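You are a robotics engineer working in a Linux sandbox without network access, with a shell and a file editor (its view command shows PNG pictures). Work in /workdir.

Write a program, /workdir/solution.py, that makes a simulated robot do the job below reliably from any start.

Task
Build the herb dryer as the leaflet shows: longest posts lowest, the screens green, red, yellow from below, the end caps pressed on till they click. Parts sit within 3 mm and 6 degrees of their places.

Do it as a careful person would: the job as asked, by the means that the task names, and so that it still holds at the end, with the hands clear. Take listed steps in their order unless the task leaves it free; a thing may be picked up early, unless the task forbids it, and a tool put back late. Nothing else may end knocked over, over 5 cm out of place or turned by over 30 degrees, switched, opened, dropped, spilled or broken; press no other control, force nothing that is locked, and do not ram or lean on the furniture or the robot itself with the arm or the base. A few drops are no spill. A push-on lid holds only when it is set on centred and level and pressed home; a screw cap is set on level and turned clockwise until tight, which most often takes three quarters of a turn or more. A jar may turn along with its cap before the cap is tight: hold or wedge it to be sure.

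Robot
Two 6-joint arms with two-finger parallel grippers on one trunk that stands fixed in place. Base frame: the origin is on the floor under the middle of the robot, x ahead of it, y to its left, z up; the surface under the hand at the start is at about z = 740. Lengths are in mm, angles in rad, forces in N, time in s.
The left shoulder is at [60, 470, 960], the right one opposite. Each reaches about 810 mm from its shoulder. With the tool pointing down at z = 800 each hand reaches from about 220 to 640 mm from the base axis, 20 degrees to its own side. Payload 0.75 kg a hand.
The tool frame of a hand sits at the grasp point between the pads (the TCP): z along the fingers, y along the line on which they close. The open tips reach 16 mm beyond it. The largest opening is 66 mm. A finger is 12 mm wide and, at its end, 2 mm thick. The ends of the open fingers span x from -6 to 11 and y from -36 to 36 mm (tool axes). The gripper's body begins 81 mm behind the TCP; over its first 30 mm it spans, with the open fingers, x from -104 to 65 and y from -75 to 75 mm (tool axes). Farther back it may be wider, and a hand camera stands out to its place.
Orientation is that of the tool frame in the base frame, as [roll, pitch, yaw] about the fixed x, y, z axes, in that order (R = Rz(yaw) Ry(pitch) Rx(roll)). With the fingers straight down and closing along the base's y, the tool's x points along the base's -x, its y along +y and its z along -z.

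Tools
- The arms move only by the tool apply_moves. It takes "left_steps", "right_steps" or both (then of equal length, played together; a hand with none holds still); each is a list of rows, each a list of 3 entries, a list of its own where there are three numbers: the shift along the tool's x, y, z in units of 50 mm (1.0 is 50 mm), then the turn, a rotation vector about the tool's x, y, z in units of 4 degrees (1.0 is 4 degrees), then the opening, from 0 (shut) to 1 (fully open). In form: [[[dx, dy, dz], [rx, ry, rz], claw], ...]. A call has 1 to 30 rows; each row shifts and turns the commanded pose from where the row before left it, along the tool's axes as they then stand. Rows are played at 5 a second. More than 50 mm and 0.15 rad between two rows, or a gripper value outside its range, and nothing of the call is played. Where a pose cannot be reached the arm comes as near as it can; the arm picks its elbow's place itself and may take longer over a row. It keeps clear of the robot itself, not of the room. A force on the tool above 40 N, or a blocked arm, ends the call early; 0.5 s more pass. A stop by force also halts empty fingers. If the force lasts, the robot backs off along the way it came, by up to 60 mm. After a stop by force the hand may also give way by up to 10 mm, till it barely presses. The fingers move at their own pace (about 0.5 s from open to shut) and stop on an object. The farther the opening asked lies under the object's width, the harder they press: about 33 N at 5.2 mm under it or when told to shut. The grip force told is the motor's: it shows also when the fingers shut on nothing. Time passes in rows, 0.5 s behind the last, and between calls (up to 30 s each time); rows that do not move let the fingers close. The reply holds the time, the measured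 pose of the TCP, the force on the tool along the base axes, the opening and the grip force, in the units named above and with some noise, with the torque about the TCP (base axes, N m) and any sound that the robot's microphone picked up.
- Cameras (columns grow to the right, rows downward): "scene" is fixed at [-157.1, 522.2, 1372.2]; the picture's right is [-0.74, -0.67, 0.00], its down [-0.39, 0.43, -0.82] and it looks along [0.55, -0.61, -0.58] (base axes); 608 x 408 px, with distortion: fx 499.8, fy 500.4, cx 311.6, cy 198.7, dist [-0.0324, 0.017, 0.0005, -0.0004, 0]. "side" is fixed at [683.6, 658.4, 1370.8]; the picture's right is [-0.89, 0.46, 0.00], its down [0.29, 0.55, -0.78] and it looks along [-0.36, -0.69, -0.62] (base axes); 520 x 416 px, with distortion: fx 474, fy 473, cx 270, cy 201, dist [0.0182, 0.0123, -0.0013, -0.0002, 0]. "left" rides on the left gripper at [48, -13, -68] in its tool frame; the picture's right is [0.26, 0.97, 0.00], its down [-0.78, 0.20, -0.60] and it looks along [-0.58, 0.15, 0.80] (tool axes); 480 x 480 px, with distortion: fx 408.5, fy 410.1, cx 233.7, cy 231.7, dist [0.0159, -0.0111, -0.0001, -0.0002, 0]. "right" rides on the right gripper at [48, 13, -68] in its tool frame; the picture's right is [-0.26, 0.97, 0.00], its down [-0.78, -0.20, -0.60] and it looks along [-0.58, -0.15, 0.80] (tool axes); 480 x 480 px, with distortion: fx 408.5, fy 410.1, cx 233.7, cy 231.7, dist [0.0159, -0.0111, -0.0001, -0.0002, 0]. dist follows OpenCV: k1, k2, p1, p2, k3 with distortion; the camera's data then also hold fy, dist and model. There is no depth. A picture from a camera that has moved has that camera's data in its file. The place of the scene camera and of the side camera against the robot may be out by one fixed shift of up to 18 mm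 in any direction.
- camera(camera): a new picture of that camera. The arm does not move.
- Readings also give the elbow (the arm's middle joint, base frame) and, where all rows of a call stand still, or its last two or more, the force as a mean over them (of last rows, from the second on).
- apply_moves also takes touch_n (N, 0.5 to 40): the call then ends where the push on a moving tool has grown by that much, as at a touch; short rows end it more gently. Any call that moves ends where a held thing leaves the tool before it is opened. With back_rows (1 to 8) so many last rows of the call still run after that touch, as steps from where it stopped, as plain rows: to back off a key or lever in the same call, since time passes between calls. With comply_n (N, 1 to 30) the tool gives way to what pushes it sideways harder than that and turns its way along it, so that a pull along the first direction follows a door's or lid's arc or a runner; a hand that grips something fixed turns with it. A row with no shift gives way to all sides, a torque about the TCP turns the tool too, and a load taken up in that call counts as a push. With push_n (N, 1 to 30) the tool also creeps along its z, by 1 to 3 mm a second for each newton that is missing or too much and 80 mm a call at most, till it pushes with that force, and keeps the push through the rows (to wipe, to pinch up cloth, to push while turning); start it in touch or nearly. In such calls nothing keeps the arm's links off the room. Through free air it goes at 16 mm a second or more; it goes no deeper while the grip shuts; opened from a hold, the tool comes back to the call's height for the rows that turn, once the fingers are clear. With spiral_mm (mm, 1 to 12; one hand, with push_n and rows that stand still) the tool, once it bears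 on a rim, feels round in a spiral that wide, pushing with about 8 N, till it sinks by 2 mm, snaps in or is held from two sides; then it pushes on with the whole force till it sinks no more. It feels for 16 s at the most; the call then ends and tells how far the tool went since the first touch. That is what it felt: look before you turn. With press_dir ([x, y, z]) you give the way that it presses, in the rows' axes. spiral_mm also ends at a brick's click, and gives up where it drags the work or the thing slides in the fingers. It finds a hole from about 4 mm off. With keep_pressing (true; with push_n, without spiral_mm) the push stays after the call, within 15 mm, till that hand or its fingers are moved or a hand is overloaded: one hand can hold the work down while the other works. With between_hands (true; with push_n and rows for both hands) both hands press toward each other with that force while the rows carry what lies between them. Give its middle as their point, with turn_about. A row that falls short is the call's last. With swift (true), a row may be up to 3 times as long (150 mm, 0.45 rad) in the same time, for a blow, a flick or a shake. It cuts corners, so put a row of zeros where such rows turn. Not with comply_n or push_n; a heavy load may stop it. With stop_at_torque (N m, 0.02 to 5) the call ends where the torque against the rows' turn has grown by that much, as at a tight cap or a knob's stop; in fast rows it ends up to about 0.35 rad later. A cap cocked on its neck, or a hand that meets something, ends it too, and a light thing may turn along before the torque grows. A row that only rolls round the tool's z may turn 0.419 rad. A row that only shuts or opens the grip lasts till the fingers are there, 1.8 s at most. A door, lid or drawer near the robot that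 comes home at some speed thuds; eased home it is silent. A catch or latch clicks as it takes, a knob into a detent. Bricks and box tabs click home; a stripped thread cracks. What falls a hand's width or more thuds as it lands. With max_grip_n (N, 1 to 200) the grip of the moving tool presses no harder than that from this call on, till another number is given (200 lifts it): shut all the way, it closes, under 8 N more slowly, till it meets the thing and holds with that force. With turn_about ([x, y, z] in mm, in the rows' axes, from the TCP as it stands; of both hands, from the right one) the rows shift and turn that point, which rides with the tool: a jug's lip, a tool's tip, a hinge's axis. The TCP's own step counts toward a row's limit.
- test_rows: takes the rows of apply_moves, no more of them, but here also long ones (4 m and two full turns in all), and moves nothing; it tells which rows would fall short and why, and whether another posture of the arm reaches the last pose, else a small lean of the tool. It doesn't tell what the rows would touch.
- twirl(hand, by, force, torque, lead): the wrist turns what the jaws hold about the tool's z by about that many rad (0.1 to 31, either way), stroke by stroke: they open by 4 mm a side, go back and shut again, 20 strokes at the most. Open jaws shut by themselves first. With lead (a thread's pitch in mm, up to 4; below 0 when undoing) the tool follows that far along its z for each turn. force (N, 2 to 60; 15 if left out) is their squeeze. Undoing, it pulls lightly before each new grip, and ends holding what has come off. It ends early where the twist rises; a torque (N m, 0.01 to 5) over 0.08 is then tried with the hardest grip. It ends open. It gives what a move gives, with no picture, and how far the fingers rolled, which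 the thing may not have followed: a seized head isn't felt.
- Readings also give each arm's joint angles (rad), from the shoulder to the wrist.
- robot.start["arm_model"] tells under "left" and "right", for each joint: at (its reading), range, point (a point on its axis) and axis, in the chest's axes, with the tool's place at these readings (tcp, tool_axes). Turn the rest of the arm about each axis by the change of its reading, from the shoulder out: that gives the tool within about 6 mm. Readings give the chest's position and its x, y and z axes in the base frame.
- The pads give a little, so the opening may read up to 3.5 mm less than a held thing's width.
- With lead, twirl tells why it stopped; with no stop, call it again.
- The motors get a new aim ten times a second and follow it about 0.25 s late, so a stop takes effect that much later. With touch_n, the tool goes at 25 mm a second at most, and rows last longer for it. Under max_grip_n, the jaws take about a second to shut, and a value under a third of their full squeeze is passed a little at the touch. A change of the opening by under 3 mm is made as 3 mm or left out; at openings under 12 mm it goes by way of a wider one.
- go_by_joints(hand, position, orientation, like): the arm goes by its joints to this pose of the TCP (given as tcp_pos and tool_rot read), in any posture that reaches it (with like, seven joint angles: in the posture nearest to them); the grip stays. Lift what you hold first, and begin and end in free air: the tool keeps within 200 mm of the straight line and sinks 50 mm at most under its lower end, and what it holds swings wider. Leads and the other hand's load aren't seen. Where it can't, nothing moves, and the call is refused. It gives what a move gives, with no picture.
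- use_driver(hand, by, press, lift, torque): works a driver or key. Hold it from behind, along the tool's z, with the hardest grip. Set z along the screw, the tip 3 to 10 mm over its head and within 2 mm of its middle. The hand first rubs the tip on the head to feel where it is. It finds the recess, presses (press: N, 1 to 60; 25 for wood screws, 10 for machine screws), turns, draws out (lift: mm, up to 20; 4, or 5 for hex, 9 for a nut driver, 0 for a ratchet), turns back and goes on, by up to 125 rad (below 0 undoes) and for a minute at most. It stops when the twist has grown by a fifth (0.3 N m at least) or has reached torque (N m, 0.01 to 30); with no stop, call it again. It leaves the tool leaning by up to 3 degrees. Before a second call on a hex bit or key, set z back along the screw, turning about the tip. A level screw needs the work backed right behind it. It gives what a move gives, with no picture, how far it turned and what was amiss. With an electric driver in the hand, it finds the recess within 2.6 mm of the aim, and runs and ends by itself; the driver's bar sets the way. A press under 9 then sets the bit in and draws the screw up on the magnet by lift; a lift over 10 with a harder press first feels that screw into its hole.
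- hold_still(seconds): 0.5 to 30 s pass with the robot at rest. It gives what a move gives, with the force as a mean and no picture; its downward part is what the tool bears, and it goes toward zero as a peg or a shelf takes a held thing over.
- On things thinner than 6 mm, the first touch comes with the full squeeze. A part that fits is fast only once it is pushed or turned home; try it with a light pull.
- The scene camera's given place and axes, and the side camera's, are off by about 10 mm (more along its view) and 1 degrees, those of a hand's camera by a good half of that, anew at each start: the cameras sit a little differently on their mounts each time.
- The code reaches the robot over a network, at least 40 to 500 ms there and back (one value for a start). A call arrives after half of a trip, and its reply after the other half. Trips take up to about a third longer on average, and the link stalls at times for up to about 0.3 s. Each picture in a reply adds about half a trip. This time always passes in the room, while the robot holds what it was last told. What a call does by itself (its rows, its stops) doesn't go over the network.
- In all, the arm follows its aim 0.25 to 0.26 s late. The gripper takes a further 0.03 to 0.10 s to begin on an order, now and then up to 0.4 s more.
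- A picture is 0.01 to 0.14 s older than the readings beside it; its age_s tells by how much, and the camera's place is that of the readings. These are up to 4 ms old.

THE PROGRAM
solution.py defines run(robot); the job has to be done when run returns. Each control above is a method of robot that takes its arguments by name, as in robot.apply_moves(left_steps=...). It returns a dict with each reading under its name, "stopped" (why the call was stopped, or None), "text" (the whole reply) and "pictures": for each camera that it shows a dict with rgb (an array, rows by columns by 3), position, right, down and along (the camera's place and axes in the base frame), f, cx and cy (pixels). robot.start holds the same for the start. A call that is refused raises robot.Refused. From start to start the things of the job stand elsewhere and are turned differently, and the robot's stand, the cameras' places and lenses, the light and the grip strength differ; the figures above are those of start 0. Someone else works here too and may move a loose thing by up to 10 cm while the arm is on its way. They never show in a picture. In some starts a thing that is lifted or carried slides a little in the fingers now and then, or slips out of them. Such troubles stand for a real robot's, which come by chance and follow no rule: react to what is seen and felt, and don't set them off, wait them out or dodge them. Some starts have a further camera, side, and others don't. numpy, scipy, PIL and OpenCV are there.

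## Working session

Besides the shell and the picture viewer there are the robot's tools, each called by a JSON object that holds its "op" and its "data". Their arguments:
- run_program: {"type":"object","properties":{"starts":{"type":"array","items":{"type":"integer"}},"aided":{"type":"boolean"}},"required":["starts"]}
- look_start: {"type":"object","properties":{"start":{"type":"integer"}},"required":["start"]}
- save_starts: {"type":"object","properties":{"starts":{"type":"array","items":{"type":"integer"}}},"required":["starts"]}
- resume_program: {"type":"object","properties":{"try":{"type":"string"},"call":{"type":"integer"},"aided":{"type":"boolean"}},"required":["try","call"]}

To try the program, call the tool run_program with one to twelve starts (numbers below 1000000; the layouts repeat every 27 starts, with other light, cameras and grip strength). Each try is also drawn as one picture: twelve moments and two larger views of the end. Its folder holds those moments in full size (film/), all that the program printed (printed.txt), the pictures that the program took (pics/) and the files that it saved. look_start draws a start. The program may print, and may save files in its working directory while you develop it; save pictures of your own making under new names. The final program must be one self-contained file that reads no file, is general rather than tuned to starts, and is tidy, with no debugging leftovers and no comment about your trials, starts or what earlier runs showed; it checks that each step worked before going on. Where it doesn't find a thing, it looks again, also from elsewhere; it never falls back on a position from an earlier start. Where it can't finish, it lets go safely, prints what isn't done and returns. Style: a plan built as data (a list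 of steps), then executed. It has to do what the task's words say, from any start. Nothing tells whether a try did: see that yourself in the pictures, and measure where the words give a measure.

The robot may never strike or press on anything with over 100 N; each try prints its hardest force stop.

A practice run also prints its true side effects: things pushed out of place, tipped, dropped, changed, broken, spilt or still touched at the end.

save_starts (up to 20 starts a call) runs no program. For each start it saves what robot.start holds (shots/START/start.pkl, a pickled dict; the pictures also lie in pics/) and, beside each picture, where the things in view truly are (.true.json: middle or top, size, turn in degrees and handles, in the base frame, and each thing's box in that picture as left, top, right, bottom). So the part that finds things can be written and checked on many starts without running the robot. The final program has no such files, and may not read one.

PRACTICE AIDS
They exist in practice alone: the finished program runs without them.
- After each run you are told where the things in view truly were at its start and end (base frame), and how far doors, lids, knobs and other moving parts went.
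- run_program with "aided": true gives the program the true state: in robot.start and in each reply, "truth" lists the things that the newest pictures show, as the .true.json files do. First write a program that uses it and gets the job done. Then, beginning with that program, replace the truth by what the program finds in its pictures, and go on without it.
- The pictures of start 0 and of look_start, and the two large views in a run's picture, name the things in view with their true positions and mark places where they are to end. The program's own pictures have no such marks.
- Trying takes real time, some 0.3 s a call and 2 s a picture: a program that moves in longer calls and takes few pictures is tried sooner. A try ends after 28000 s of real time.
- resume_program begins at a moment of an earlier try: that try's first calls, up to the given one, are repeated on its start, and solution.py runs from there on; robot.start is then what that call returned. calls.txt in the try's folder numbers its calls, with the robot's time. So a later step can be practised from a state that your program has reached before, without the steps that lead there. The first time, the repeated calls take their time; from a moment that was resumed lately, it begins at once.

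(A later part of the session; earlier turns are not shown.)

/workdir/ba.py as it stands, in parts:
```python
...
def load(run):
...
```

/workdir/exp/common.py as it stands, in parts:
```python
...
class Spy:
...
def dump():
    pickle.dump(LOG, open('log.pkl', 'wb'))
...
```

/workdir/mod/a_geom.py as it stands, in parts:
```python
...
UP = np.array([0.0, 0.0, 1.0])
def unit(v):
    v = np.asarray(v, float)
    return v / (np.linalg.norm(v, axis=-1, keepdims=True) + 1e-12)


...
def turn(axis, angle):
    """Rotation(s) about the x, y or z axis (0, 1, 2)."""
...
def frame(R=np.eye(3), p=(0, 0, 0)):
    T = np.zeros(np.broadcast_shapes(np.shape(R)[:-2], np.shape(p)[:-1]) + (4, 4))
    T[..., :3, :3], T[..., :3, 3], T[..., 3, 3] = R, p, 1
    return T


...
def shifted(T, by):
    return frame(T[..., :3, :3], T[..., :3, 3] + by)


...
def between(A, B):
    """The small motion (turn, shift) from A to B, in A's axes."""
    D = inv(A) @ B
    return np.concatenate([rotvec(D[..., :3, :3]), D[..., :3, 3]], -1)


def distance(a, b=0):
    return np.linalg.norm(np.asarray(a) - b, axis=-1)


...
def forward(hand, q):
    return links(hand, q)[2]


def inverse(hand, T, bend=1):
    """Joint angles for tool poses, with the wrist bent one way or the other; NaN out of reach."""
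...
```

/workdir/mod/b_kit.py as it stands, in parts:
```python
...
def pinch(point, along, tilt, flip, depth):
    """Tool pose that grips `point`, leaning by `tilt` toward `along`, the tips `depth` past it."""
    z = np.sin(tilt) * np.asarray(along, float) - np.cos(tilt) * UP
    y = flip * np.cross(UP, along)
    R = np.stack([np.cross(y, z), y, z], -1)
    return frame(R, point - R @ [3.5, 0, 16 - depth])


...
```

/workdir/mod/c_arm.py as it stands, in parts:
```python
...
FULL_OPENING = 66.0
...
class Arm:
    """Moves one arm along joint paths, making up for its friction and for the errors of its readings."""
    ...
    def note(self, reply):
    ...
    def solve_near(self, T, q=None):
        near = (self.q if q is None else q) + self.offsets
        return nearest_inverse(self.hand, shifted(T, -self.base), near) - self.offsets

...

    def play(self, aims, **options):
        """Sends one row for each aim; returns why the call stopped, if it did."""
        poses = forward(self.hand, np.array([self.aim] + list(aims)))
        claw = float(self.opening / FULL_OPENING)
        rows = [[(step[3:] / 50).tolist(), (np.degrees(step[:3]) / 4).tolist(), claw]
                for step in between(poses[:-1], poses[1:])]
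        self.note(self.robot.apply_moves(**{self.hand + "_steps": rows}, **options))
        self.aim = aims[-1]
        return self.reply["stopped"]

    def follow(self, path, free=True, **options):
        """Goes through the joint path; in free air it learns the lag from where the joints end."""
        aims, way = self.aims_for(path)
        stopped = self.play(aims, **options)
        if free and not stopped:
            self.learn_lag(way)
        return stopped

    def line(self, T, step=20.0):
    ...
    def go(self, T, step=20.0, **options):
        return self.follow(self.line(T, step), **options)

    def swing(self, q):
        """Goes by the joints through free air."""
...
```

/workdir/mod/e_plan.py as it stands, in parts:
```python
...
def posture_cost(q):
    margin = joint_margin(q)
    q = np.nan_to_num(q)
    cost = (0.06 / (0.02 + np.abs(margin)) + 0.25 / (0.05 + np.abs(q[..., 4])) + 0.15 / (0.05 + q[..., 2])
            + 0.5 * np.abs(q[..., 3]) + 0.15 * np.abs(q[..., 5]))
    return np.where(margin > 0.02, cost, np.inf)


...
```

```bash
cd /workdir; cat mod/d_xcalib.py mod/e_plan.py exp/common.py exp/e5.py lib.py inh.py build.sh; cat exp/cal_data.py | cut -c1-400
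```

```text
# ---------------------------------------------------------------- the hand cameras

Sighting = namedtuple("Sighting", "q pose root")
CALIBRATION_SPREAD = np.array([0.06, 0.008, 0.008, 0.04, 0.04, 0.04, 40, 40, 15, 0.006, 0.006, 0.006, 6, 6, 6])


def grid(*ranges):
    """All combinations of the values from -limit to limit, for each (limit, step)."""
    axes = [np.arange(-int(limit / step), int(limit / step) + 1) * step for limit, step in ranges]
    return np.stack(np.meshgrid(*axes, indexing="ij"), -1).reshape(-1, len(axes))


def thinned(outline, count):
    return chosen(outline, np.linspace(0, len(outline.points) - 1, min(count, len(outline.points))).astype(int))


def about(pivot, outline_from):
    """The same model with `pivot` as its origin."""
    return lambda eye: carried(inv(pivot), outline_from(apply(pivot, eye)))


def best_match(view, T, outline, blur):
    sums, lengths = view.match(T, outline, blur)
    return T[np.argmax(sums / (lengths + 0.3 * lengths.max() + 1e-6))]


def sighting(q, pose, information, noise):
    loosened = np.linalg.solve(np.eye(6) + information * np.repeat(noise, 3) ** 2, information)
    values, vectors = np.linalg.eigh((loosened + loosened.T) / 2)
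    return Sighting(q, pose, np.sqrt(np.maximum(values, 0))[:, None] * vectors.T)


class Eye:
    """A hand camera. From its sightings of the fingers and the plate it calibrates itself and its arm."""

    def __init__(self, arm):
        self.arm = arm
        self.told_mount = self.mount = inv(arm.reading) @ View(arm.robot.start["pictures"][arm.hand]).told
        self.of_fingers, self.of_plate = [], []
        self.errors = np.zeros(15)

    def look(self):
        arm = self.arm
        arm.note(arm.robot.camera(camera=arm.hand))
        view = View(arm.reply["pictures"][arm.hand])
        view.q, view.width = arm.q, arm.width
        self.place(view)
        return view

    def place(self, view):
        view.pose = self.arm.pose(view.q) @ self.mount
        mask_fingers(view, self.mount, view.width)

    def sight_fingers(self, view):
        """Finds the camera's place on the gripper from the edges of the open fingers."""
        view.free, view.fields = np.ones_like(view.free), {}
        outline = carried(inv(self.mount), finger_outline(view.width))
        start = np.eye(4)
        if not self.of_fingers:
            start = best_match(view, frame(p=grid((15, 0.8), (15, 0.8), (14, 2))), thinned(outline, 50), 3)
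        fit = view.align(lambda eye: outline, np.eye(4), [0.008] * 3 + [8] * 3, (8, 6, 4, 3, 2, 2), start)
        if fit.share > 0.6:
            self.of_fingers.append(sighting(None, self.mount @ inv(fit.pose), fit.information, (0.001, 0.15)))
            self.calibrate()
        view.fields = {}
        self.place(view)

    def sight_plate(self, view, plate, start=None):
        """Finds the camera's pose from the plate; true if it showed well."""
        model = about(inv(plate) @ view.pose, PLATE.outline)
        if start is None:
            outline = thinned(model(np.zeros(3)), 120)
            start = best_match(view, frame(rot(grid((0.09, 0.006), (0.09, 0.006), (0.06, 0.02)))), outline, 2.5)
            middle = frame(p=(inv(view.pose) @ plate)[:3, 3])
            start = view.climb(carried(inv(middle), outline), start @ middle, [0.02, 0.02, 0.015, 2, 2, 6],
                               (2.5, 2.5, 1.5, 1.5)) @ inv(middle)
        fit = view.align(model, start, [0.08] * 3 + [30] * 3, (5, 4, 3, 2, 2))
        if fit.share < 0.6 or fit.seen < 100:
            return False
        self.of_plate.append(sighting(view.q, view.pose @ inv(fit.pose), fit.information, (0.0007, 0.2)))
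        self.calibrate()
        return True

    def misses(self, errors):
        mount, misses = self.told_mount @ nudge(errors[9:]), [errors / CALIBRATION_SPREAD]
        misses += [s.root @ between(mount, s.pose) for s in self.of_fingers]
        if self.of_plate:
            q, poses, roots = (np.array(column) for column in zip(*self.of_plate))
            cameras = shifted(forward(self.arm.hand, q + errors[:6]), errors[6:9]) @ mount
            misses.append((roots @ between(cameras, poses)[..., None]).ravel())
        return np.concatenate(misses)

    def calibrate(self):
        for loss in ("linear", "soft_l1"):
            self.errors = least_squares(self.misses, self.errors, x_scale=CALIBRATION_SPREAD, loss=loss, f_scale=2).x
        self.arm.offsets, self.arm.base = self.errors[:6], self.errors[6:9]
        self.mount = self.told_mount @ nudge(self.errors[9:])


def find_plate(view):
    """The plate's pose in the camera's axes, or None."""
    spots = grid((260, 6), (420, 6)) + [520, 0]
    spots = np.vstack([np.c_[spots, np.full(len(spots), PLATE_TOP + z)] for z in (-30, 0, 30)])
    brightness = view.image.mean(2)
    plain = cv2.blur(np.abs(view.field(0)), (9, 9)) < 0.12
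    grey = plain & (np.ptp(view.image, axis=2) < 0.25 * brightness) & (brightness < 1.2 * np.median(brightness[view.free]))
    middle = np.c_[grid((36, 18), (36, 18)), np.zeros(25)]
    pixels = view.pixels(apply(inv(view.pose), spots[:, None] + middle))
    shown = view.shows(pixels)
    spots = spots[(shown.sum(1) > 18) & ((shown & view.at(grey, pixels)).sum(1) > 0.8 * shown.sum(1))]
    outline, found = joined(rectangle(*PLATE.half, 0, 22)), []
    for yaw in np.radians(np.arange(-90, 90, 6) if len(spots) else []):
        T = inv(view.pose) @ frame(turn(2, yaw), spots)
        sums, lengths = view.match(T, outline, 4)
        merits = sums / (lengths + 8)
        for _ in range(3):
            best = merits.argmax()
            found.append((merits[best], T[best]))
            merits[distance(spots[:, :2], spots[best, :2]) < 60] = -1
    found.sort(key=lambda candidate: -candidate[0])
    near = [view.climb(thinned(PLATE.outline(inv(T)[:3, 3]), 120), T, [0.05, 0.05, 0.04, 8, 8, 12], (4, 4, 2.5, 2.5, 1.5, 1.5))
            for _, T in found[:5]]
    fits = [view.align(PLATE.outline, T, [0.08] * 3 + [30] * 3, (5, 4, 3, 2, 2)) for T in near]
    fits = [fit for fit in fits if fit.share > 0.65 and fit.seen > 130]
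    return max(fits, key=lambda fit: fit.share).pose if fits else None


# ---------------------------------------------------------------- planning grasps and ways

SPINS = frame(turn(2, np.radians(np.arange(0, 360, 10))))
FAR = 25.0      # gaps wider than this count as free


def least_gaps(T, spheres, solids, floor=TABLE):
    """For each pose, how near its balls (shared, or a set for each pose) come to the solids."""
    centres = (T[:, None, :3, :3] @ spheres[..., :3, None])[..., 0] + T[:, None, :3, 3]
    radii = np.broadcast_to(spheres[..., 3], centres.shape[:2]).ravel()
    centres = centres.reshape(-1, 3)
    gaps = np.minimum(centres[:, 2] - radii - floor, FAR)
    if solids:
        low = np.flatnonzero(centres[:, 2] - radii < max(top_of(solid) for solid in solids) + FAR)
        x, y, z = centres[low].T
        reach = radii[low] + FAR
        for solid in solids:
            middle, extent = solid.pose[:3, 3], np.abs(solid.pose[:3, :3]) @ solid.half
            near = low[(np.abs(x - middle[0]) < extent[0] + reach) & (np.abs(y - middle[1]) < extent[1] + reach)
                       & (z < middle[2] + extent[2] + reach)]
            gaps[near] = np.minimum(gaps[near], gap_to(solid, centres[near]) - radii[near])
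    return gaps.reshape(len(T), -1)


def top_of(solid):
    return solid.pose[2, 3] + np.abs(solid.pose[2, :3]) @ solid.half


def opened(hand, opening):
    spheres, opens = GRIPPER[hand]
    return spheres + np.asarray(opening)[..., None, None] * opens[:, None] * [0, 1, 0, 0]


GRIPPER = {hand: gripper_balls(hand) for hand in SIDE}
ALLOWANCE = np.clip((16 - GRIPPER["left"][0][:, 2]) / 6, 0.8, 6)      # the least gap that each ball must keep


def crowding(gaps):
    """The cost of coming near things; infinite at a touch."""
    least = gaps.min(-1)
    return np.where(least > 0, 12 / (2.5 + np.abs(least)), np.inf)


def posture_cost(q):
    margin = joint_margin(q)
    q = np.nan_to_num(q)
    cost = (0.06 / (0.02 + np.abs(margin)) + 0.25 / (0.05 + np.abs(q[..., 4])) + 0.15 / (0.05 + q[..., 2])
            + 0.5 * np.abs(q[..., 3]) + 0.15 * np.abs(q[..., 5]))
    return np.where(margin > 0.02, cost, np.inf)


def way_in(T):
    """The direction from which the open fingers come down on a part."""
    return unit(UP - T[..., :3, 1] * T[..., 2:3, 1])


def stations(arm, kind, pose, grasps, solids):
    """For each grasp of a part at this pose: the cost, and the joint angles of the best posture."""
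    T = (pose @ (SPINS if kind.round else SPINS[:1]))[None] @ grasps.pose[:, None]
    q = np.stack([arm.solve(T, bend) for bend in (1, -1)], 2)
    raised = np.stack([arm.solve(shifted(T, 40 * UP), bend) for bend in (1, -1)], 2)
    cost = (posture_cost(q) + posture_cost(raised)) / 2
    cost[np.nan_to_num(np.abs(raised - q).max(-1)) > 0.5] = np.inf
    solids = solids + moved_solids(pose, kind.solids)
    for height in (0, 8, 18, 35):
        g, s = np.nonzero(np.isfinite(cost).any(2))
        if len(g):
            at = shifted(T[g, s], height * way_in(T[g, s]))
            gaps = least_gaps(at, opened(arm.hand, grasps.opening[g]), solids) - ALLOWANCE
            cost[g, s] += crowding(gaps)[:, None] * (0.2 if height else 1)
    cost, q = cost.reshape(len(T), -1), q.reshape(len(T), -1, 6)
    best = np.arange(len(T)), cost.argmin(1)
    return cost[best], q[best]


import pickle
np.set_printoptions(precision=1, suppress=True, linewidth=200)
LOG = []
class Spy:
    def __init__(s, robot): s.robot, s.start, s.Refused = robot, robot.start, robot.Refused
    def __getattr__(s, name):
        def call(**k):
            r = getattr(s.robot, name)(**k); LOG.append((name, k, r)); return r
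        return call
def dump():
    pickle.dump(LOG, open('log.pkl', 'wb'))
KINDS = {k.name: k for k in (LONG, MEDIUM, SHORT)}
KINDS.update({'green drying screen': GREEN, 'red drying screen': RED, 'yellow drying screen': YELLOW, 'muslin cover': COVER})
def true_things(robot):
    out = []
    for t in robot.start['truth']:
        k = KINDS[t['name']]; c = np.array(t['centre'], float)
        if t['tilt'] > 45:
            R = turn(2, np.radians(t['yaw'])) @ turn(1, np.pi / 2); out.append([k, frame(R, c - R[:, 2] * k.height / 2)])
        else: out.append([k, frame(p=[c[0], c[1], t['foot_top_z'][0]])])
    off = [p for k, p in out if k is GREEN][0][:3, 3] - [360, 265, 760]
    for x, y in ((330, -118), (330, -66), (330, -14), (333, 141)): out.append([CAP, frame(p=off + [x, y, 752])])
    return out, off
def which_start(off, robot):
    return {(0, 0): 0, (100, 50): 6, (0, -50): 7, (50, -100): 23}[tuple(int(round(v)) for v in off[:2])]
def settle(a, T, tol=0.6, n=4, tag=''):
    out = []
    for i in range(n):
        a.go(T); e = a.pose()[:3, 3] - T[:3, 3]; out.append(e)
        if distance(e[:2]) < tol and abs(e[2]) < 1.5: break
    print('  ', tag, *out, 'rot', np.degrees(between(T, a.pose())[:3]))
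def run(robot):
    robot = Spy(robot); things, off = true_things(robot); st = which_start(off, robot)
    arms = {h: Arm(robot, h) for h in SIDE}
    for h, a in arms.items():
        x = np.array(CAL[st, h][0]); a.offsets, a.base = np.radians(x[:6]), x[12:15]
    plate = off + [460, -40, PLATE_TOP]
    fixed = [box(off + [290, -450, 740], off + [607, 370, 752]), box(plate - [65, 90, 19], plate + [65, 90, 0])] + [cylinder(3.9, 0, 9, plate + c) for c in CORNERS]
    park = {h: inverse(h, frame(turn(2, -0.3 * SIDE[h]) @ np.diag([-1., 1, -1]), [330, 420 * SIDE[h], 1050])) for h in SIDE}
    for h, a in arms.items(): a.swing(park[h])
    try:
      for n, c in enumerate(CORNERS[[0, 2, 1, 3]]):
        a = arms['left' if c[1] > 0 else 'right']; goal = frame(p=plate + c); G = LONG.grasps(False); best = None
        for th in things:
            if th[0] is LONG and th[1][2, 3] < 760 and (th[1][1, 3] - plate[1]) * c[1] > 0:
                solids = fixed + [s for t in things if t is not th for s in moved_solids(t[1], t[0].solids)]
                c1, q1 = stations(a, LONG, th[1], G, solids); c2, q2 = stations(a, LONG, goal, G, solids)
                cost = c1 + c2 + G.cost + 1.0 * (G.pose[:, 1, 1] < 0); g = cost.argmin()
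                if best is None or cost[g] < best[0]: best = (cost[g], th, g, q1[g], q2[g])
        cost, th, g, q1, q2 = best
        print(a.hand, 'cost %.1f' % cost, th[1][:3, 3], 'tilt %.0f' % np.degrees(np.arccos(-G.pose[g, 2, 2])), 'flip', G.pose[g, 1, 1], G.pose[g, :3, 3], G.opening[g], np.round(q1, 2).tolist(), np.round(q2, 2).tolist())
        T1, T2 = a.pose(q1), a.pose(q2)
        a.go(shifted(a.pose(), UP * max(0, 930 - a.pose()[2, 3])))
        t0 = a.reply['time']; a.swing(a.solve_near(shifted(T1, UP * 130), q1)); print('   swing %.1f s' % (a.reply['time'] - t0)); a.opening = G.opening[g]
        a.go(shifted(T1, UP * 35)); robot.camera(camera=a.hand)
        a.go(shifted(T1, UP * 12)); settle(a, T1, 0.8, 3, 'pick'); P0 = a.pose()
        a.grip(0); print('   width', a.width, 'moved', a.pose()[:3, 3] - P0[:3, 3], a.force); held = inv(a.pose()) @ th[1]; held[1, 3] -= (held @ np.r_[G.pose[g, :3, 3] * UP, 1])[1]
        a.go(shifted(T1, UP * 120)); r = robot.camera(camera=a.hand)
        tr = min((t for t in r['truth'] if t['name'] == 'long post'), key=lambda t: distance(t['centre'], a.pose()[:3, 3]))
        print('   held', tr['centre'], tr['tilt'], 'predicted', apply(a.pose() @ held, [0, 0, 42]), a.width)
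        spin = (T2 @ held)[:3, :3]; yaw = np.arctan2(spin[1, 0], spin[0, 0]); T2 = frame(turn(2, yaw), goal[:3, 3]) @ inv(held)
        T2 = shifted(T2, {0: 0, 6: 0, 7: 1.5, 23: 3}[st] * turn(2, n * 1.57)[:, 0])
        a.swing(a.solve_near(shifted(T2, UP * 100), q2))
        a.go(shifted(T2, UP * 40)); a.go(shifted(T2, UP * 22)); robot.camera(camera=a.hand); settle(a, shifted(T2, UP * 12), 0.5, 5, 'hover')
        for z in (7, 3, -1, -5):
            a.follow([a.solve_near(shifted(T2, UP * z))], free=False); print('   z', z, a.pose()[:3, 3] - T2[:3, 3], a.force, a.reply['stopped'], a.reply['text'].split('chest axes')[-1].split('\n')[1:])
        robot.camera(camera=a.hand)
        P0 = a.pose(); a.grip(G.opening[g]); print('   opened, moved', a.pose()[:3, 3] - P0[:3, 3])
        a.go(shifted(a.pose(), UP * 90)); r = robot.camera(camera=a.hand)
        tr = min((t for t in r['truth'] if t['name'] == 'long post'), key=lambda t: distance(t['centre'], goal[:3, 3]))
        print('   end', np.array(tr['centre']) - goal[:3, 3] - 42 * UP, tr['tilt'], 'time', r['time']); th[1] = goal
        if n % 2: a.swing(park[a.hand])
    finally: dump()
# offline helpers
import glob,pickle,json,time,sys
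for f in sorted(glob.glob('/workdir/mod/*.py')): exec(compile(open(f).read(),f,'exec'))
np.set_printoptions(precision=2,suppress=True,linewidth=200)
def drawfit(v,s=1.5,gamma=0.7,last=None):
    im=(255*(np.clip(v.image,0,255)[...,::-1]/255)**gamma).astype(np.uint8); im[~v.free]=(im[~v.free]*0.6+[60,0,0]).astype(np.uint8)
    im=cv2.resize(im,None,fx=s,fy=s,interpolation=cv2.INTER_CUBIC)
    for l in (last or ([v.last] if hasattr(v,'last') else [])):
        for p,m,c in zip(*l[:3]): cv2.circle(im,tuple(np.round((p+.5)*s-.5).astype(int).tolist()),1,(0,255,0) if abs(m)<1 and c>2 else (0,0,255),-1)
    return im
def sheet(ims,cols,name='v/a.png'):
    h=max(i.shape[0] for i in ims); w=max(i.shape[1] for i in ims); M=np.zeros(((len(ims)+cols-1)//cols*h,cols*w,3),np.uint8)
    for k,i in enumerate(ims): M[k//cols*h:k//cols*h+i.shape[0],k%cols*w:k%cols*w+i.shape[1]]=i
    cv2.imwrite(name,M)
from lib import *
exec(open('exp/cal_data.py').read())
DM={(0,'left'):([-0.01,0.22,-0.14],[-1.45,1.2,-0.35]),(6,'left'):([-0.02,0.18,-0.1],[0.04,-1.67,-0.66]),(7,'left'):([0.04,0.23,-0.24],[1.01,-1.15,-1.01]),(23,'left'):([-0.19,0.4,-0.19],[-0.56,0.29,-1.08])}
OFF={0:(0,0),6:(100,50),7:(0,-50),23:(50,-100)}
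class R: pass
ims=[]
for st in (0,6,7,23):
    L=pickle.load(open(f'runs/007_start{st}/log.pkl','rb')); h='left'; r=R(); r.start=L[0][2]; a=Arm(r,h)
    x=np.array(CAL[st,h][0]); a.offsets,a.base=np.radians(x[:6]),x[12:15]; M=np.array(CAL[st,h][2]); dm=DM[st,h]; Mf=shifted(M@frame(rot(np.radians(dm[0]))),dm[1])
    stud=np.r_[np.array(OFF[st])+[506,30],771]; k=0; held=None
    for n,kw,r in L:
        if h+'_tcp_pos' in r: a.note(r)
        if n!='camera': continue
        k+=1; v=View(r['pictures'][h]); mask_fingers(v,Mf,a.width); v.pose=a.pose()@M
        tr=min((t for t in r['truth'] if t['name']=='long post'),key=lambda t:distance(t['centre'],a.pose()[:3,3]))
        T0=frame(p=np.array(tr['centre'])-42*UP); out=lambda e:(lambda o:chosen(o,~hidden(e,o.points,LONG.solids)))(turned_outline(LONG.profile,e,1.2))
        piv=frame(p=42*UP)
        f=v.align(lambda e:carried(inv(piv),out(e+42*UP)),inv(v.pose)@T0@piv,[.1,.1,.001,2,2,2],(16,12,8,6,4,3,2,2,2)); W=v.pose@f.pose@inv(piv); l=[v.last]
        cov=np.linalg.inv(f.information+np.diag([1,1,1e6,0,0,0])); H=inv(a.pose())@W
        print(st,k,'share %.2f'%f.share,'centre',apply(W,42*UP),tr['centre'],'axis',np.degrees(W[:2,2]),tr['tilt'],'foot-stud',W[:3,3]-stud,'sd',np.sqrt(np.diag(cov))[3:],'in tool',apply(H,44*UP),np.degrees(H[1,2]))
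        if k>2:
            pr=np.array([(0,0),(3.8,0),(3.8,7.5),(2.3,9),(0,9.)]); f2=v.align(lambda e:turned_outline(pr,e,.8),inv(v.pose)@frame(p=stud),[1e-4]*3+[2,2,.01],(6,4,3,2,2)); l.append(v.last); print('     stud at',(v.pose@f2.pose)[:3,3]-stud,f2.share)
        if st in(0,6): ims.append(drawfit(v,1,last=l))
sheet(ims,4)
#!/bin/bash
# build.sh [experiment file]
cd /workdir
if [ -n "$1" ]; then cat $(ls mod/*.py | grep -v z_) exp/common.py "$@" > solution.py; else cat mod/*.py > solution.py; fi
python -c "import ast;ast.parse(open('solution.py').read())"
CAL={
 (0,'left'):([0.8395, -0.193, 0.0922, -3.3056, 1.4823, -2.4284, -0.1355, 0.1248, 0.0869, -4.2448, -1.0889, -9.6547, 8.2187, 3.6065, -0.2046],[[0.256924, -0.77581, -0.576289, 48.82052], [0.966431, 0.206405, 0.152994, -13.716881], [0.000254, -0.596251, 0.802798, -67.177674], [0.0, 0.0, 0.0, 1.0]],[[0.257004, -0.774836, -0.577562, 54.13857], [0.966407, 0.204574, 0.155584, -19.52104], [-0.002398, -0.5
 (0,'right'):([0.0092, 0.2335, -0.408, -0.0628, -1.9194, -1.6121, 0.483, -0.3328, -0.2594, 1.8127, -7.4282, 2.547, -8.2185, -1.0987, -1.0815],[[-0.255367, -0.776329, -0.576282, 47.383994], [0.966844, -0.205521, -0.151572, 13.249977], [-0.000768, -0.595881, 0.803072, -67.86141], [0.0, 0.0, 0.0, 1.0]],[[-0.255162, -0.782309, -0.56823, 51.21998], [0.966876, -0.202437, -0.155468, 16.143177], [0.006594
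 (6,'left'):([0.2165, -0.0812, 0.2577, -0.1895, -0.0628, 0.6579, -0.2081, 0.4484, 0.3254, 1.2949, -2.448, -4.9649, -1.148, -1.6005, 0.2227],[[0.254843, -0.776361, -0.576471, 47.736998], [0.966982, 0.204801, 0.151664, -11.344686], [0.000316, -0.596088, 0.802919, -66.985091], [0.0, 0.0, 0.0, 1.0]],[[0.25495, -0.775714, -0.577294, 52.82963], [0.966909, 0.198743, 0.159963, -11.346892], [-0.009353, -0.
 (6,'right'):([-0.1867, -0.3111, -0.0914, 0.7455, -2.0887, 2.1673, -0.3163, 0.0659, 0.0646, -0.3108, -2.1116, -0.2368, -6.9864, -0.9444, -2.559],[[-0.257604, -0.775399, -0.576538, 47.082846], [0.96625, -0.207137, -0.153148, 12.076508], [-0.000671, -0.596532, 0.802589, -67.818997], [0.0, 0.0, 0.0, 1.0]],[[-0.25781, -0.771913, -0.581106, 48.936829], [0.966193, -0.20738, -0.153181, 12.249836], [-0.00
 (7,'left'):([-0.365, 0.1304, 0.5507, 1.9825, -0.9747, 0.9096, -0.3876, -0.2241, -0.1677, 3.1686, -3.574, 8.1145, -3.8208, -1.7255, 1.6272],[[0.255095, -0.775352, -0.577715, 46.609511], [0.966916, 0.204564, 0.152405, -12.39716], [1.2e-05, -0.59748, 0.801884, -66.882077], [0.0, 0.0, 0.0, 1.0]],[[0.255087, -0.770677, -0.583942, 45.501029], [0.966906, 0.206372, 0.150013, -8.827828], [0.004898, -0.602
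 (7,'right'):([-0.4995, -0.0733, 0.3032, 1.6248, 1.6182, -4.0132, -0.1217, 0.2052, 0.1268, -0.9968, 1.3391, -4.5818, 7.6414, -0.9862, 0.0759],[[-0.256862, -0.775159, -0.577192, 47.809063], [0.966448, -0.205644, -0.153913, 11.984703], [0.000611, -0.59736, 0.801973, -67.958068], [0.0, 0.0, 0.0, 1.0]],[[-0.256504, -0.773362, -0.579755, 49.67165], [0.966536, -0.207459, -0.150891, 11.451171], [-0.00358
 (23,'left'):([-0.2078, -0.2308, 0.3384, 0.4379, 0.083, 0.8662, 0.1367, 0.051, 0.0347, 3.3852, 0.4418, -0.6612, 3.8917, 0.4516, 0.9415],[[0.257395, -0.775257, -0.576822, 48.743176], [0.966306, 0.206778, 0.153282, -13.431196], [0.000442, -0.596841, 0.802359, -67.331273], [0.0, 0.0, 0.0, 1.0]],[[0.257438, -0.776787, -0.574741, 49.6534], [0.966295, 0.206559, 0.153649, -10.170013], [-0.000635, -0.5949
 (23,'right'):([0.1532, 0.3351, -0.3906, -0.8913, -0.888, -2.4511, -0.1442, 0.1658, 0.1055, 0.0532, -1.7076, -6.3778, -4.563, 0.8456, -0.5452],[[-0.254329, -0.77642, -0.576619, 47.701307], [0.967118, -0.203944, -0.151954, 13.16348], [0.000382, -0.596305, 0.802758, -67.865102], [0.0, 0.0, 0.0, 1.0]],[[-0.254084, -0.774497, -0.579307, 52.691115], [0.967177, -0.205346, -0.149669, 14.53235], [-0.00304
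}
```

View /workdir/start0/pics/000_scene.png

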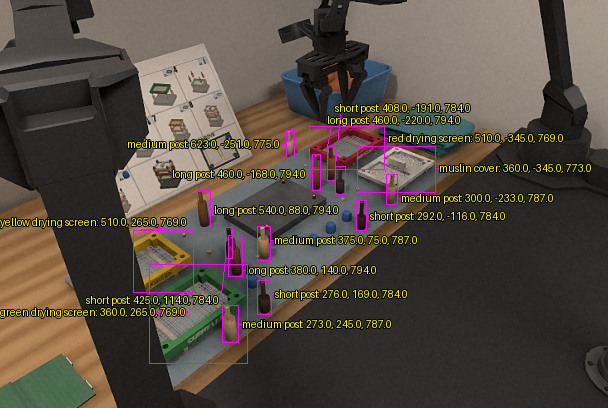

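View /workdir/start0/pics/000_side.png

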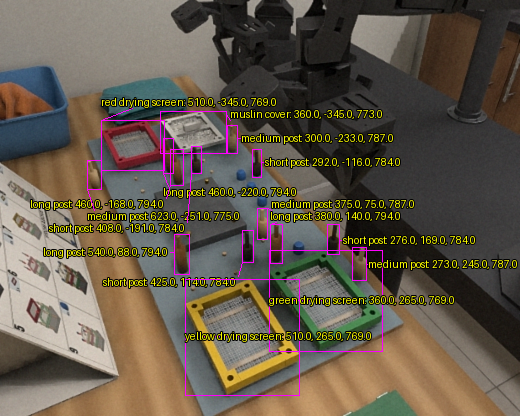

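```bash
cd /workdir; ls runs runs/007_start0 runs/007_start0/pics | head -70; cat mont.py up.py lay.py jl.py; python lay.py 0 6 20
```

```text
runs:
003_start0
004_start0
004_start23
004_start6
004_start7
005_start0
006_start0
006_start7
007_start0
007_start23
007_start6
007_start7

runs/007_start0:
calls.txt
film
film.png
log.pkl
pics
printed.txt
solution.py

runs/007_start0/pics:
000_left.json
000_left.png
000_right.json
000_right.png
000_scene.json
000_scene.png
000_side.json
000_side.png
007_left.json
007_left.png
013_left.json
013_left.png
018_left.json
018_left.png
026_left.json
026_left.png
import sys,cv2,numpy as np
# mont.py out cols scale files...
out,cols,s=sys.argv[1],int(sys.argv[2]),float(sys.argv[3])
ims=[]
for f in sys.argv[4:]:
    im=cv2.resize(cv2.imread(f),None,fx=s,fy=s,interpolation=cv2.INTER_AREA if s<1 else cv2.INTER_CUBIC)
    cv2.putText(im,f.replace('/pics','').replace('.png','')[-24:],(3,12),0,0.4,(0,255,255),1); ims.append(im)
h=max(i.shape[0] for i in ims); w=max(i.shape[1] for i in ims)
rows=(len(ims)+cols-1)//cols
M=np.zeros((rows*h,cols*w,3),np.uint8)
for k,i in enumerate(ims): M[k//cols*h:k//cols*h+i.shape[0],k%cols*w:k%cols*w+i.shape[1]]=i
cv2.imwrite(out,M)
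import sys,cv2
# up.py in out scale [x0 y0 x1 y1]
im=cv2.imread(sys.argv[1]); s=float(sys.argv[3])
if len(sys.argv)>4:
    x0,y0,x1,y1=map(int,sys.argv[4:8]); im=im[y0:y1,x0:x1]
cv2.imwrite(sys.argv[2],cv2.resize(im,None,fx=s,fy=s,interpolation=cv2.INTER_CUBIC))
import json,glob,pickle,sys
for s in map(int,sys.argv[1:]):
    st=pickle.load(open(f'shots/{s}/start.pkl','rb'))
    T=json.load(open(f'shots/{s}/pics/000_scene.true.json'))['things']
    print('==',s,list(st['pictures']),st['left_tcp_pos'],st['right_tcp_pos'],st['chest position'],st['pictures']['scene']['position'],st['pictures']['scene']['rgb'].shape,st['pictures']['left']['rgb'].shape, st['pictures']['left']['f'])
    print('  ','; '.join(f"{t['name'].split()[0][:3]} {t['centre'][0]:.0f},{t['centre'][1]:.0f},{t['foot_top_z'][0]:.0f}"+(f" y{t['yaw']:.0f}" if 'post' not in t['name'] else '')+(f" T{t['tilt']}" if t['tilt'] else '') for t in T))
from lib import *
np.set_printoptions(precision=0,suppress=True,linewidth=200)
class R: pass
def replay(run,h):
    L=pickle.load(open(f'runs/{run}/log.pkl','rb')); r=R(); r.start=L[0][2]; a=Arm(r,h); T=None; out=[]
    for n,k,r in L:
        if n=='go_by_joints' and k['hand']==h:
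            T=frame(Rotation.from_euler('xyz',k['orientation']).as_matrix(),k['position'])
        elif n=='apply_moves' and h+'_steps' in k and T is not None:
            for s in k[h+'_steps']: T=T@frame(rot(np.radians(s[1])*4),np.array(s[0])*50)
        if T is None or h+'_tcp_pos' not in r: continue
        a.note(r); out.append((n,len(k.get(h+'_steps',[])),r['time'],nearest_inverse(h,T,a.q),a.q,a.force,a.reading[:3,3],T[:3,3],np.array(r[h+'_torque'])))
    return out
if __name__=='__main__':
  for run in sys.argv[2:]:
    o=replay(run,sys.argv[1]); print(run)
    for p,c in zip(o[1:],o[2:]):
        print(c[0][:5],c[1],'%.1f'%(c[2]-p[2]),'daim',(c[3]-p[3])*1e3,'dq',(c[4]-p[4])*1e3,'lag',(c[4]-c[3])*1e3,'dp',np.round(c[6]-p[6],1).tolist())
== 0 ['scene', 'right', 'left', 'side'] [414.9, 313.8, 1070.5] [343.4, -87.0, 1013.8] [0.0, 0.1, 960.1] [-157.1  522.2 1372.2] (408, 608, 3) (480, 480, 3) 408.5
   lon 540,88,752; lon 460,-220,752; lon 380,140,752; lon 460,-168,752; gre 360,265,760 y-90; med 623,-251,740; med 273,245,752; med 300,-233,752; med 375,75,752; red 510,-345,760 y-90; sho 408,-191,752; sho 276,169,752; sho 292,-116,752; sho 425,114,752; yel 510,265,760 y-90; mus 360,-345,760 y-90
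== 6 ['scene', 'right', 'left', 'side'] [398.2, 304.7, 1000.3] [287.4, -37.4, 1052.1] [0.1, 0.2, 960.1] [ 320.4  -67.  1822.9] (408, 608, 3) (480, 480, 3) 408.5
   lon 640,138,752; lon 560,-170,752; lon 480,190,752; lon 560,-118,752; gre 460,315,760 y-90; med 748,-304,738 T90; med 352,108,740; med 726,-205,740; med 402,208,752; red 610,-295,760 y-90; sho 693,-140,752; sho 718,242,740; sho 392,-182,752; sho 597,202,752; yel 610,315,760 y-90; mus 460,-295,760 y-90
== 20 ['scene', 'right', 'left', 'side'] [274.8, 92.9, 1065.8] [321.6, -148.8, 1012.0] [0.1, 0.0, 960.1] [ 153.   -88.5 1776.5] (408, 608, 3) (480, 480, 3) 408.5
   lon 540,-12,752; lon 460,-320,752; lon 380,40,752; lon 460,-268,752; gre 360,165,760 y-90; med 582,-315,752; med 370,-52,752; med 534,-256,752; med 493,-16,752; red 510,-445,760 y-90; sho 638,-269,738 T80; sho 643,46,736 T90; sho 318,-273,752; sho 438,-22,752; yel 510,165,760 y-90; mus 360,-445,760 y-90
```

```bash
cd /workdir; python mont.py v/a.png 4 0.8 start0/pics/000_left.png start0/pics/000_right.png shots/6/pics/000_left.png shots/6/pics/000_right.png $(ls runs/007_start0/pics/*left.png | tail -4)
```

```text
(no output)
```

View /workdir/v/a.png

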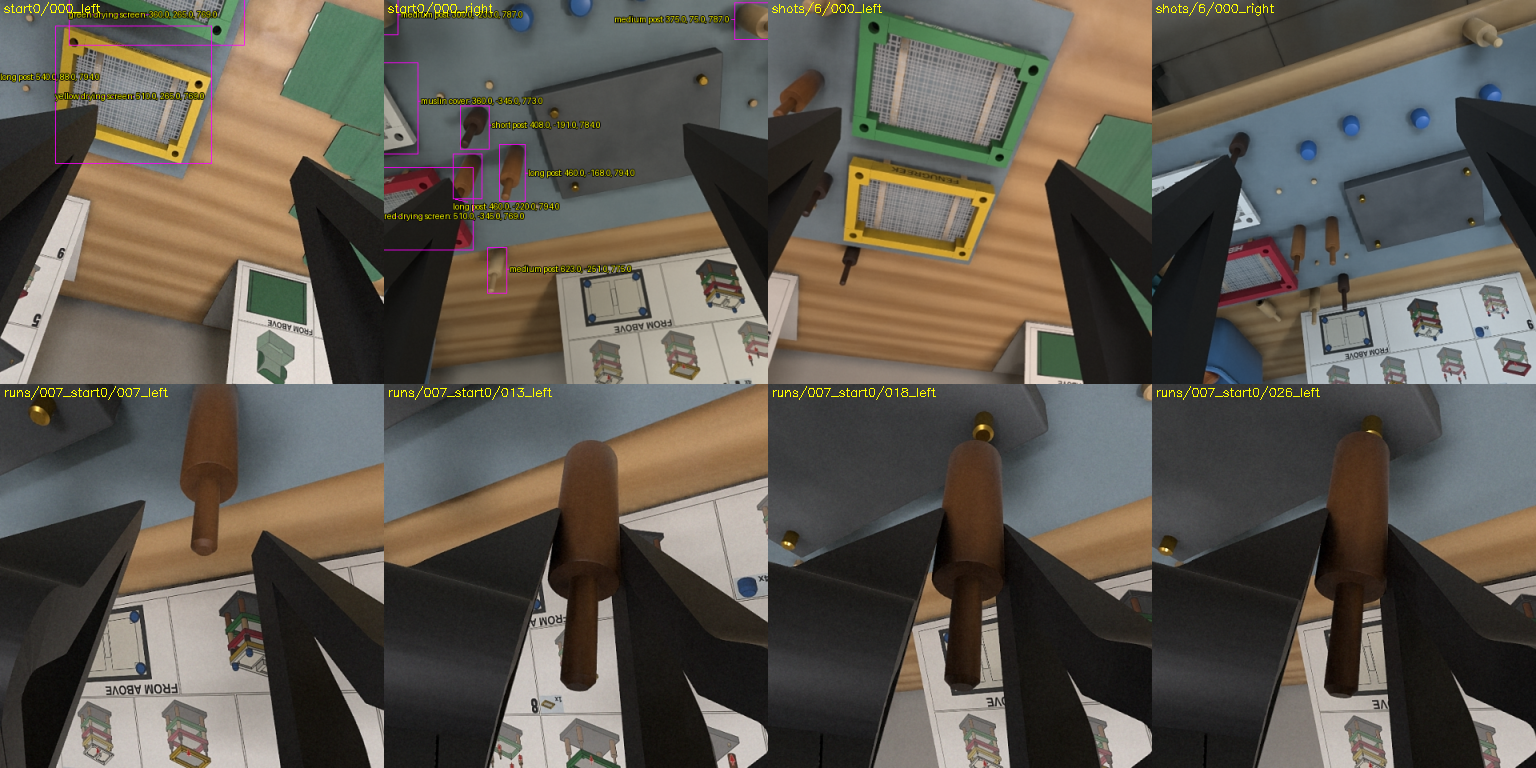

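```bash
cd /workdir; python - <<'E'
from lib import *
L=pickle.load(open('runs/007_start0/log.pkl','rb'))
print(L[5][2]['text']); print({k:(v if k not in('text','pictures','truth') else '...') for k,v in L[5][2].items() if not k.startswith('right')})
print([r for n,k,r in L if n=='camera'][0]['truth'][0])
E
python jl.py left 007_start6 | head -40
```

```text
taken
{'stopped': None, 'text': '...', 'taken': '', 'truth': '...', 'pictures': '...'}
{'name': 'long post', 'centre': [540.0, 88.0, 794.0], 'size': [20.0, 20.0, 84.0], 'yaw': -90.0, 'tilt': 0, 'foot_top_z': [752.0, 836.0]}
007_start6
apply 1 1.7 daim [0. 0. 0. 0. 0. 0.] dq [ 1. -1.  1. -0. -0.  0.] lag [-4. 24.  1.  2. -3. -6.] dp [-0.3, 0.2, -0.1]
go_by 0 2.2 daim [ -340.  1171. -1222.    -3.  -484.  -125.] dq [ -335.  1152. -1204.    -4.  -474.  -114.] lag [ 2.  5. 19.  2.  6.  5.] dp [310.7, -282.4, -114.1]
apply 5 1.5 daim [  -0.   71.  197.    0. -254.   -0.] dq [  -1.   70.  185.   -5. -262.    0.] lag [ 1.  3.  8. -4. -1.  5.] dp [0.7, -1.7, -93.9]
apply 2 1.1 daim [  4.  39.  10.   3. -43.   0.] dq [  3.  42.   6.   4. -35.  -0.] lag [-0.  6.  3. -2.  7.  5.] dp [0.4, 2.5, -26.9]
apply 1 0.8 daim [ -4.  19.   6.   0. -27.  -0.] dq [ -0.  21.  -0.   5. -21.  -7.] lag [ 3.  8. -3.  3. 13. -2.] dp [0.7, 0.2, -11.9]
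apply 1 0.8 daim [ -1. -40.   5.  -4.  -6.   8.] dq [ -1.   1.   8.  -5. -12.   7.] lag [ 4. 48. -0.  3.  6. -3.] dp [-0.6, -0.8, -2.5]
apply 1 0.7 daim [ -1.  -2. -15.   0.  15.  -0.] dq [-3. -1. -6.  0. 16. -0.] lag [ 1. 49.  9.  3.  8. -3.] dp [-1.9, -1.3, 1.5]
apply 2 1.4 daim [0. 0. 0. 0. 0. 0.] dq [-1.  0. -2.  5. -6. -3.] lag [ 0. 50.  7.  8.  2. -6.] dp [1.3, -0.8, 1.2]
apply 6 1.8 daim [   4. -123. -168.    3.  285.   -0.] dq [   1. -109. -172.   -1.  290.    3.] lag [-3. 64.  3.  4.  7. -3.] dp [-0.2, 0.7, 112.0]
go_by 0 1.0 daim [-91.  65. -39. -48.  22.  98.] dq [-86.   7. -27. -48.  13.  97.] lag [ 2.  5. 15.  4. -2. -4.] dp [-33.5, -56.8, 5.2]
apply 3 1.1 daim [   0.   36.  137.   -6. -169.   11.] dq [  -1.   37.  122.   -8. -164.    9.] lag [ 1.  6. -0.  3.  4. -7.] dp [0.5, -1.3, -57.2]
apply 1 0.8 daim [  4.  21.  22.  -0. -39.   6.] dq [ -0.  19.  24.  -4. -43.   8.] lag [-3.  4.  2. -2.  0. -5.] dp [-0.4, -0.2, -17.9]
apply 1 0.9 daim [  0.  14.   8.  -0. -19.   0.] dq [ 0. 21. -1.  6. -8.  1.] lag [-4. 11. -7.  5. 11. -4.] dp [-0.3, 1.4, -13.1]
apply 1 0.8 daim [  0. -54.   5.  -3.  -7.  -0.] dq [  0.  -5.  12.  -6. -11.   3.] lag [-4. 61. -0.  1.  8. -0.] dp [-0.7, -0.2, -0.3]
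apply 1 0.7 daim [  0.  -1. -10.  -0.  -0.  -7.] dq [ 0. -6. -0. -0.  0. -4.] lag [-4. 56. 10.  1.  8.  3.] dp [0.6, -0.3, 3.8]
apply 1 0.9 daim [ -0.  58.  -0.   0. -10.  -0.] dq [  1.   0.  11.  -0. -30.  -1.] lag [ -3.  -2.  20.   1. -12.   2.] dp [2.5, -0.8, -1.4]
apply 1 0.8 daim [-5.  6.  4.  0. -7. 10.] dq [ 1.  2. -1. -2. -1.  7.] lag [ 3. -5. 15. -1. -6. -1.] dp [0.1, 0.0, -1.1]
apply 1 0.8 daim [ 0.  6.  3.  3. -8. -7.] dq [-0.  2. -3.  1. -2. -0.] lag [ 3. -8.  9. -3.  1.  5.] dp [0.7, -0.4, -0.1]
apply 1 0.7 daim [ -0.   6.  12.   0. -10.  -0.] dq [-0.  2. -0.  1. -8. -1.] lag [  3. -12.  -3.  -3.   2.   4.] dp [0.9, -0.7, -0.4]
apply 2 2.2 daim [0. 0. 0. 0. 0. 0.] dq [ 0. -0.  1. -0. -8.  0.] lag [  3. -12.  -2.  -3.  -6.   4.] dp [1.0, -0.5, 0.6]
```

```bash
cd /workdir; python - <<'E'
import re
s=open('mod/c_arm.py').read()
old=s[s.index("    def play(self"):s.index("    def follow(self")]
new='''    def play(self, aims, **options):
        """Sends rows that lead through the aims; returns why the robot stopped, if it did."""
        fine = [self.aim]
        for aim in aims:
            step = between(forward(self.hand, fine[-1]), forward(self.hand, aim))
            count = int(max(distance(step[3:]) / 44, distance(step[:3]) / 0.13)) + 1
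            fine += list(np.linspace(fine[-1], aim, count + 1)[1:])
        poses, claw = forward(self.hand, np.array(fine)), float(self.opening / FULL_OPENING)
        rows = [[(step[3:] / 50).tolist(), (np.degrees(step[:3]) / 4).tolist(), claw]
                for step in between(poses[:-1], poses[1:])]
        for first in range(0, len(rows), 30):
            self.note(self.robot.apply_moves(**{self.hand + "_steps": rows[first:first + 30]}, **options))
            if self.reply["stopped"]:
                break
        self.aim = aims[-1]
        return self.reply["stopped"]

'''
open('mod/c_arm.py','w').write(s.replace(old,new))
E
cat > exp/e6.py <<'E'
def run(robot):
    robot = Spy(robot); a = Arm(robot, 'left'); b = Arm(robot, 'right'); R = []
    b.swing(inverse('right', frame(turn(2, 0.3) @ np.diag([-1., 1, -1]), [330, -420, 1050])))
    def step(d, tag):
        q = a.q; a.play([a.aim + np.array(d) / 1000.]); R.append((tag, np.array(d, float), a.aim, q, a.q, a.reply['time']))
    T = pinch(np.array([520., 40, 900]), unit([0.7, -0.7, 0]), 0.6, 1, 10)
    q = min((inverse('left', T, b_) for b_ in (1, -1)), key=lambda q: posture_cost(q))
    if not np.isfinite(posture_cost(q)) or abs(q[5]) > 1.6:
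        T = pinch(np.array([520., 40, 900]), unit([0.7, -0.7, 0]), 0.6, -1, 10); q = min((inverse('left', T, b_) for b_ in (1, -1)), key=lambda q: posture_cost(q))
    print(q.round(2).tolist())
    a.swing(a.solve_near(shifted(T, 60 * UP), q)); a.go(T)
    for i in range(4): step([0] * 6, 'zero')
    for j in range(6):
        for s in (1, -1):
            for i in range(10):
                d = [0] * 6; d[j] = s * (2, 8, 5, 3, 3, 3)[j]; step(d, 'j%d' % (j + 1))
    for i in range(4):
        step([0, 30, 0, 0, 0, 0], 'jump'); step([0, -30, 0, 0, 0, 0], 'jump')
    for i in range(10): step([0, 0, 0, 0, 1, 0], 'tiny')
    pickle.dump(R, open('steps.pkl', 'wb'))
E
./build.sh exp/e6.py
```

```text
(no output)
```

{"op": "run_program", "data": {"starts": [0,7], "aided": true}}

```text
start 0: the program ran to its end; ended at 128 s after 145 calls; force stops 0; side effects: none; picture: runs/008_start0/film.png
truly, at the start (base frame, mm): long post middle [540.0, 88.0, 794.0], turned -90.0 degrees; long post middle [460.0, -220.0, 794.0], turned -90.0 degrees; long post middle [380.0, 140.0, 794.0], turned -90.0 degrees; long post middle [460.0, -168.0, 794.0], turned -90.0 degrees; green drying screen middle [360.0, 265.0, 769.0], turned -90.0 degrees; medium post middle [623.0, -251.0, 775.0], turned 136.0 degrees; medium post middle [273.0, 245.0, 787.0], turned 19.0 degrees; medium post middle [300.0, -233.0, 787.0], turned 107.0 degrees; medium post middle [375.0, 75.0, 787.0], turned 112.0 degrees; red drying screen middle [510.0, -345.0, 769.0], turned -90.0 degrees; short post middle [408.0, -191.0, 784.0], turned -51.0 degrees; short post middle [276.0, 169.0, 784.0], turned -69.0 degrees; short post middle [292.0, -116.0, 784.0], turned 159.0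 degrees; short post middle [425.0, 114.0, 784.0], turned 81.0 degrees; yellow drying screen middle [510.0, 265.0, 769.0], turned -90.0 degrees; muslin cover middle [360.0, -345.0, 773.0], turned -90.0 degrees
truly, at the end (base frame, mm): long post middle [540.0, 88.0, 794.0], turned -90.0 degrees; long post middle [460.0, -220.0, 794.0], turned -90.0 degrees; long post middle [380.0, 140.0, 794.0], turned -90.0 degrees; long post middle [460.0, -168.0, 794.0], turned -90.0 degrees; green drying screen middle [360.0, 265.0, 769.0], turned -90.0 degrees; medium post middle [623.0, -251.0, 775.0], turned 136.0 degrees; medium post middle [273.0, 245.0, 787.0], turned 19.0 degrees; medium post middle [300.0, -233.0, 787.0], turned 107.0 degrees; medium post middle [375.0, 75.0, 787.0], turned 112.0 degrees; red drying screen middle [510.0, -345.0, 769.0], turned -90.0 degrees; short post middle [408.0, -191.0, 784.0], turned -51.0 degrees; short post middle [276.0, 169.0, 784.0], turned -69.0 degrees; short post middle [292.0, -116.0, 784.0], turned 159.0 degrees; short post middle [425.0, 114.0, 784.0], turned 81.0 degrees; yellow drying screen middle [510.0, 265.0, 769.0], turned -90.0 degrees; muslin cover middle [360.0, -345.0, 773.0], turned -90.0 degrees
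[-0.74, 0.66, 1.22, -0.04, 0.67, 0.06]

start 7: the program ran to its end; ended at 187 s after 145 calls; force stops 0; side effects: none; picture: runs/008_start7/film.png
truly, at the start (base frame, mm): long post middle [540.0, 38.0, 794.0], turned -90.0 degrees; long post middle [460.0, -270.0, 794.0], turned -90.0 degrees; long post middle [380.0, 90.0, 794.0], turned -90.0 degrees; long post middle [460.0, -218.0, 794.0], turned -90.0 degrees; green drying screen middle [360.0, 215.0, 769.0], turned -90.0 degrees; medium post middle [625.0, -337.0, 775.0], turned 126.0 degrees; medium post middle [266.0, 119.0, 787.0], turned -100.0 degrees; medium post middle [617.0, -278.0, 775.0], turned -50.0 degrees; medium post middle [596.0, 124.0, 787.0], turned 115.0 degrees; red drying screen middle [510.0, -395.0, 769.0], turned -90.0 degrees; short post middle [637.0, -235.0, 772.0], turned -146.0 degrees; short post middle [319.0, 80.0, 784.0], turned 59.0 degrees; short post middle [308.0, -214.0, 784.0], turned 162.0 degrees; short post middle [305.0, 40.0, 784.0], turned -165.0 degrees; yellow drying screen middle [510.0, 215.0, 769.0], turned -90.0 degrees; muslin cover middle [360.0, -395.0, 773.0], turned -90.0 degrees
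truly, at the end (base frame, mm): long post middle [540.0, 38.0, 794.0], turned -90.0 degrees; long post middle [460.0, -270.0, 794.0], turned -90.0 degrees; long post middle [380.0, 90.0, 794.0], turned -90.0 degrees; long post middle [460.0, -218.0, 794.0], turned -90.0 degrees; green drying screen middle [360.0, 215.0, 769.0], turned -90.0 degrees; medium post middle [625.0, -337.0, 775.0], turned 126.0 degrees; medium post middle [266.0, 119.0, 787.0], turned -100.0 degrees; medium post middle [617.0, -278.0, 775.0], turned -50.0 degrees; medium post middle [596.0, 124.0, 787.0], turned 115.0 degrees; red drying screen middle [510.0, -395.0, 769.0], turned -90.0 degrees; short post middle [637.0, -235.0, 772.0], turned -146.0 degrees; short post middle [319.0, 80.0, 784.0], turned 59.0 degrees; short post middle [308.0, -214.0, 784.0], turned 162.0 degrees; yellow drying screen middle [510.0, 215.0, 769.0], turned -90.0 degrees; muslin cover middle [360.0, -395.0, 773.0], turned -90.0 degrees; end cap middle [330.0, -64.0, 762.0], turned -90.0 degrees
[-0.74, 0.66, 1.22, -0.04, 0.67, 0.06]
```

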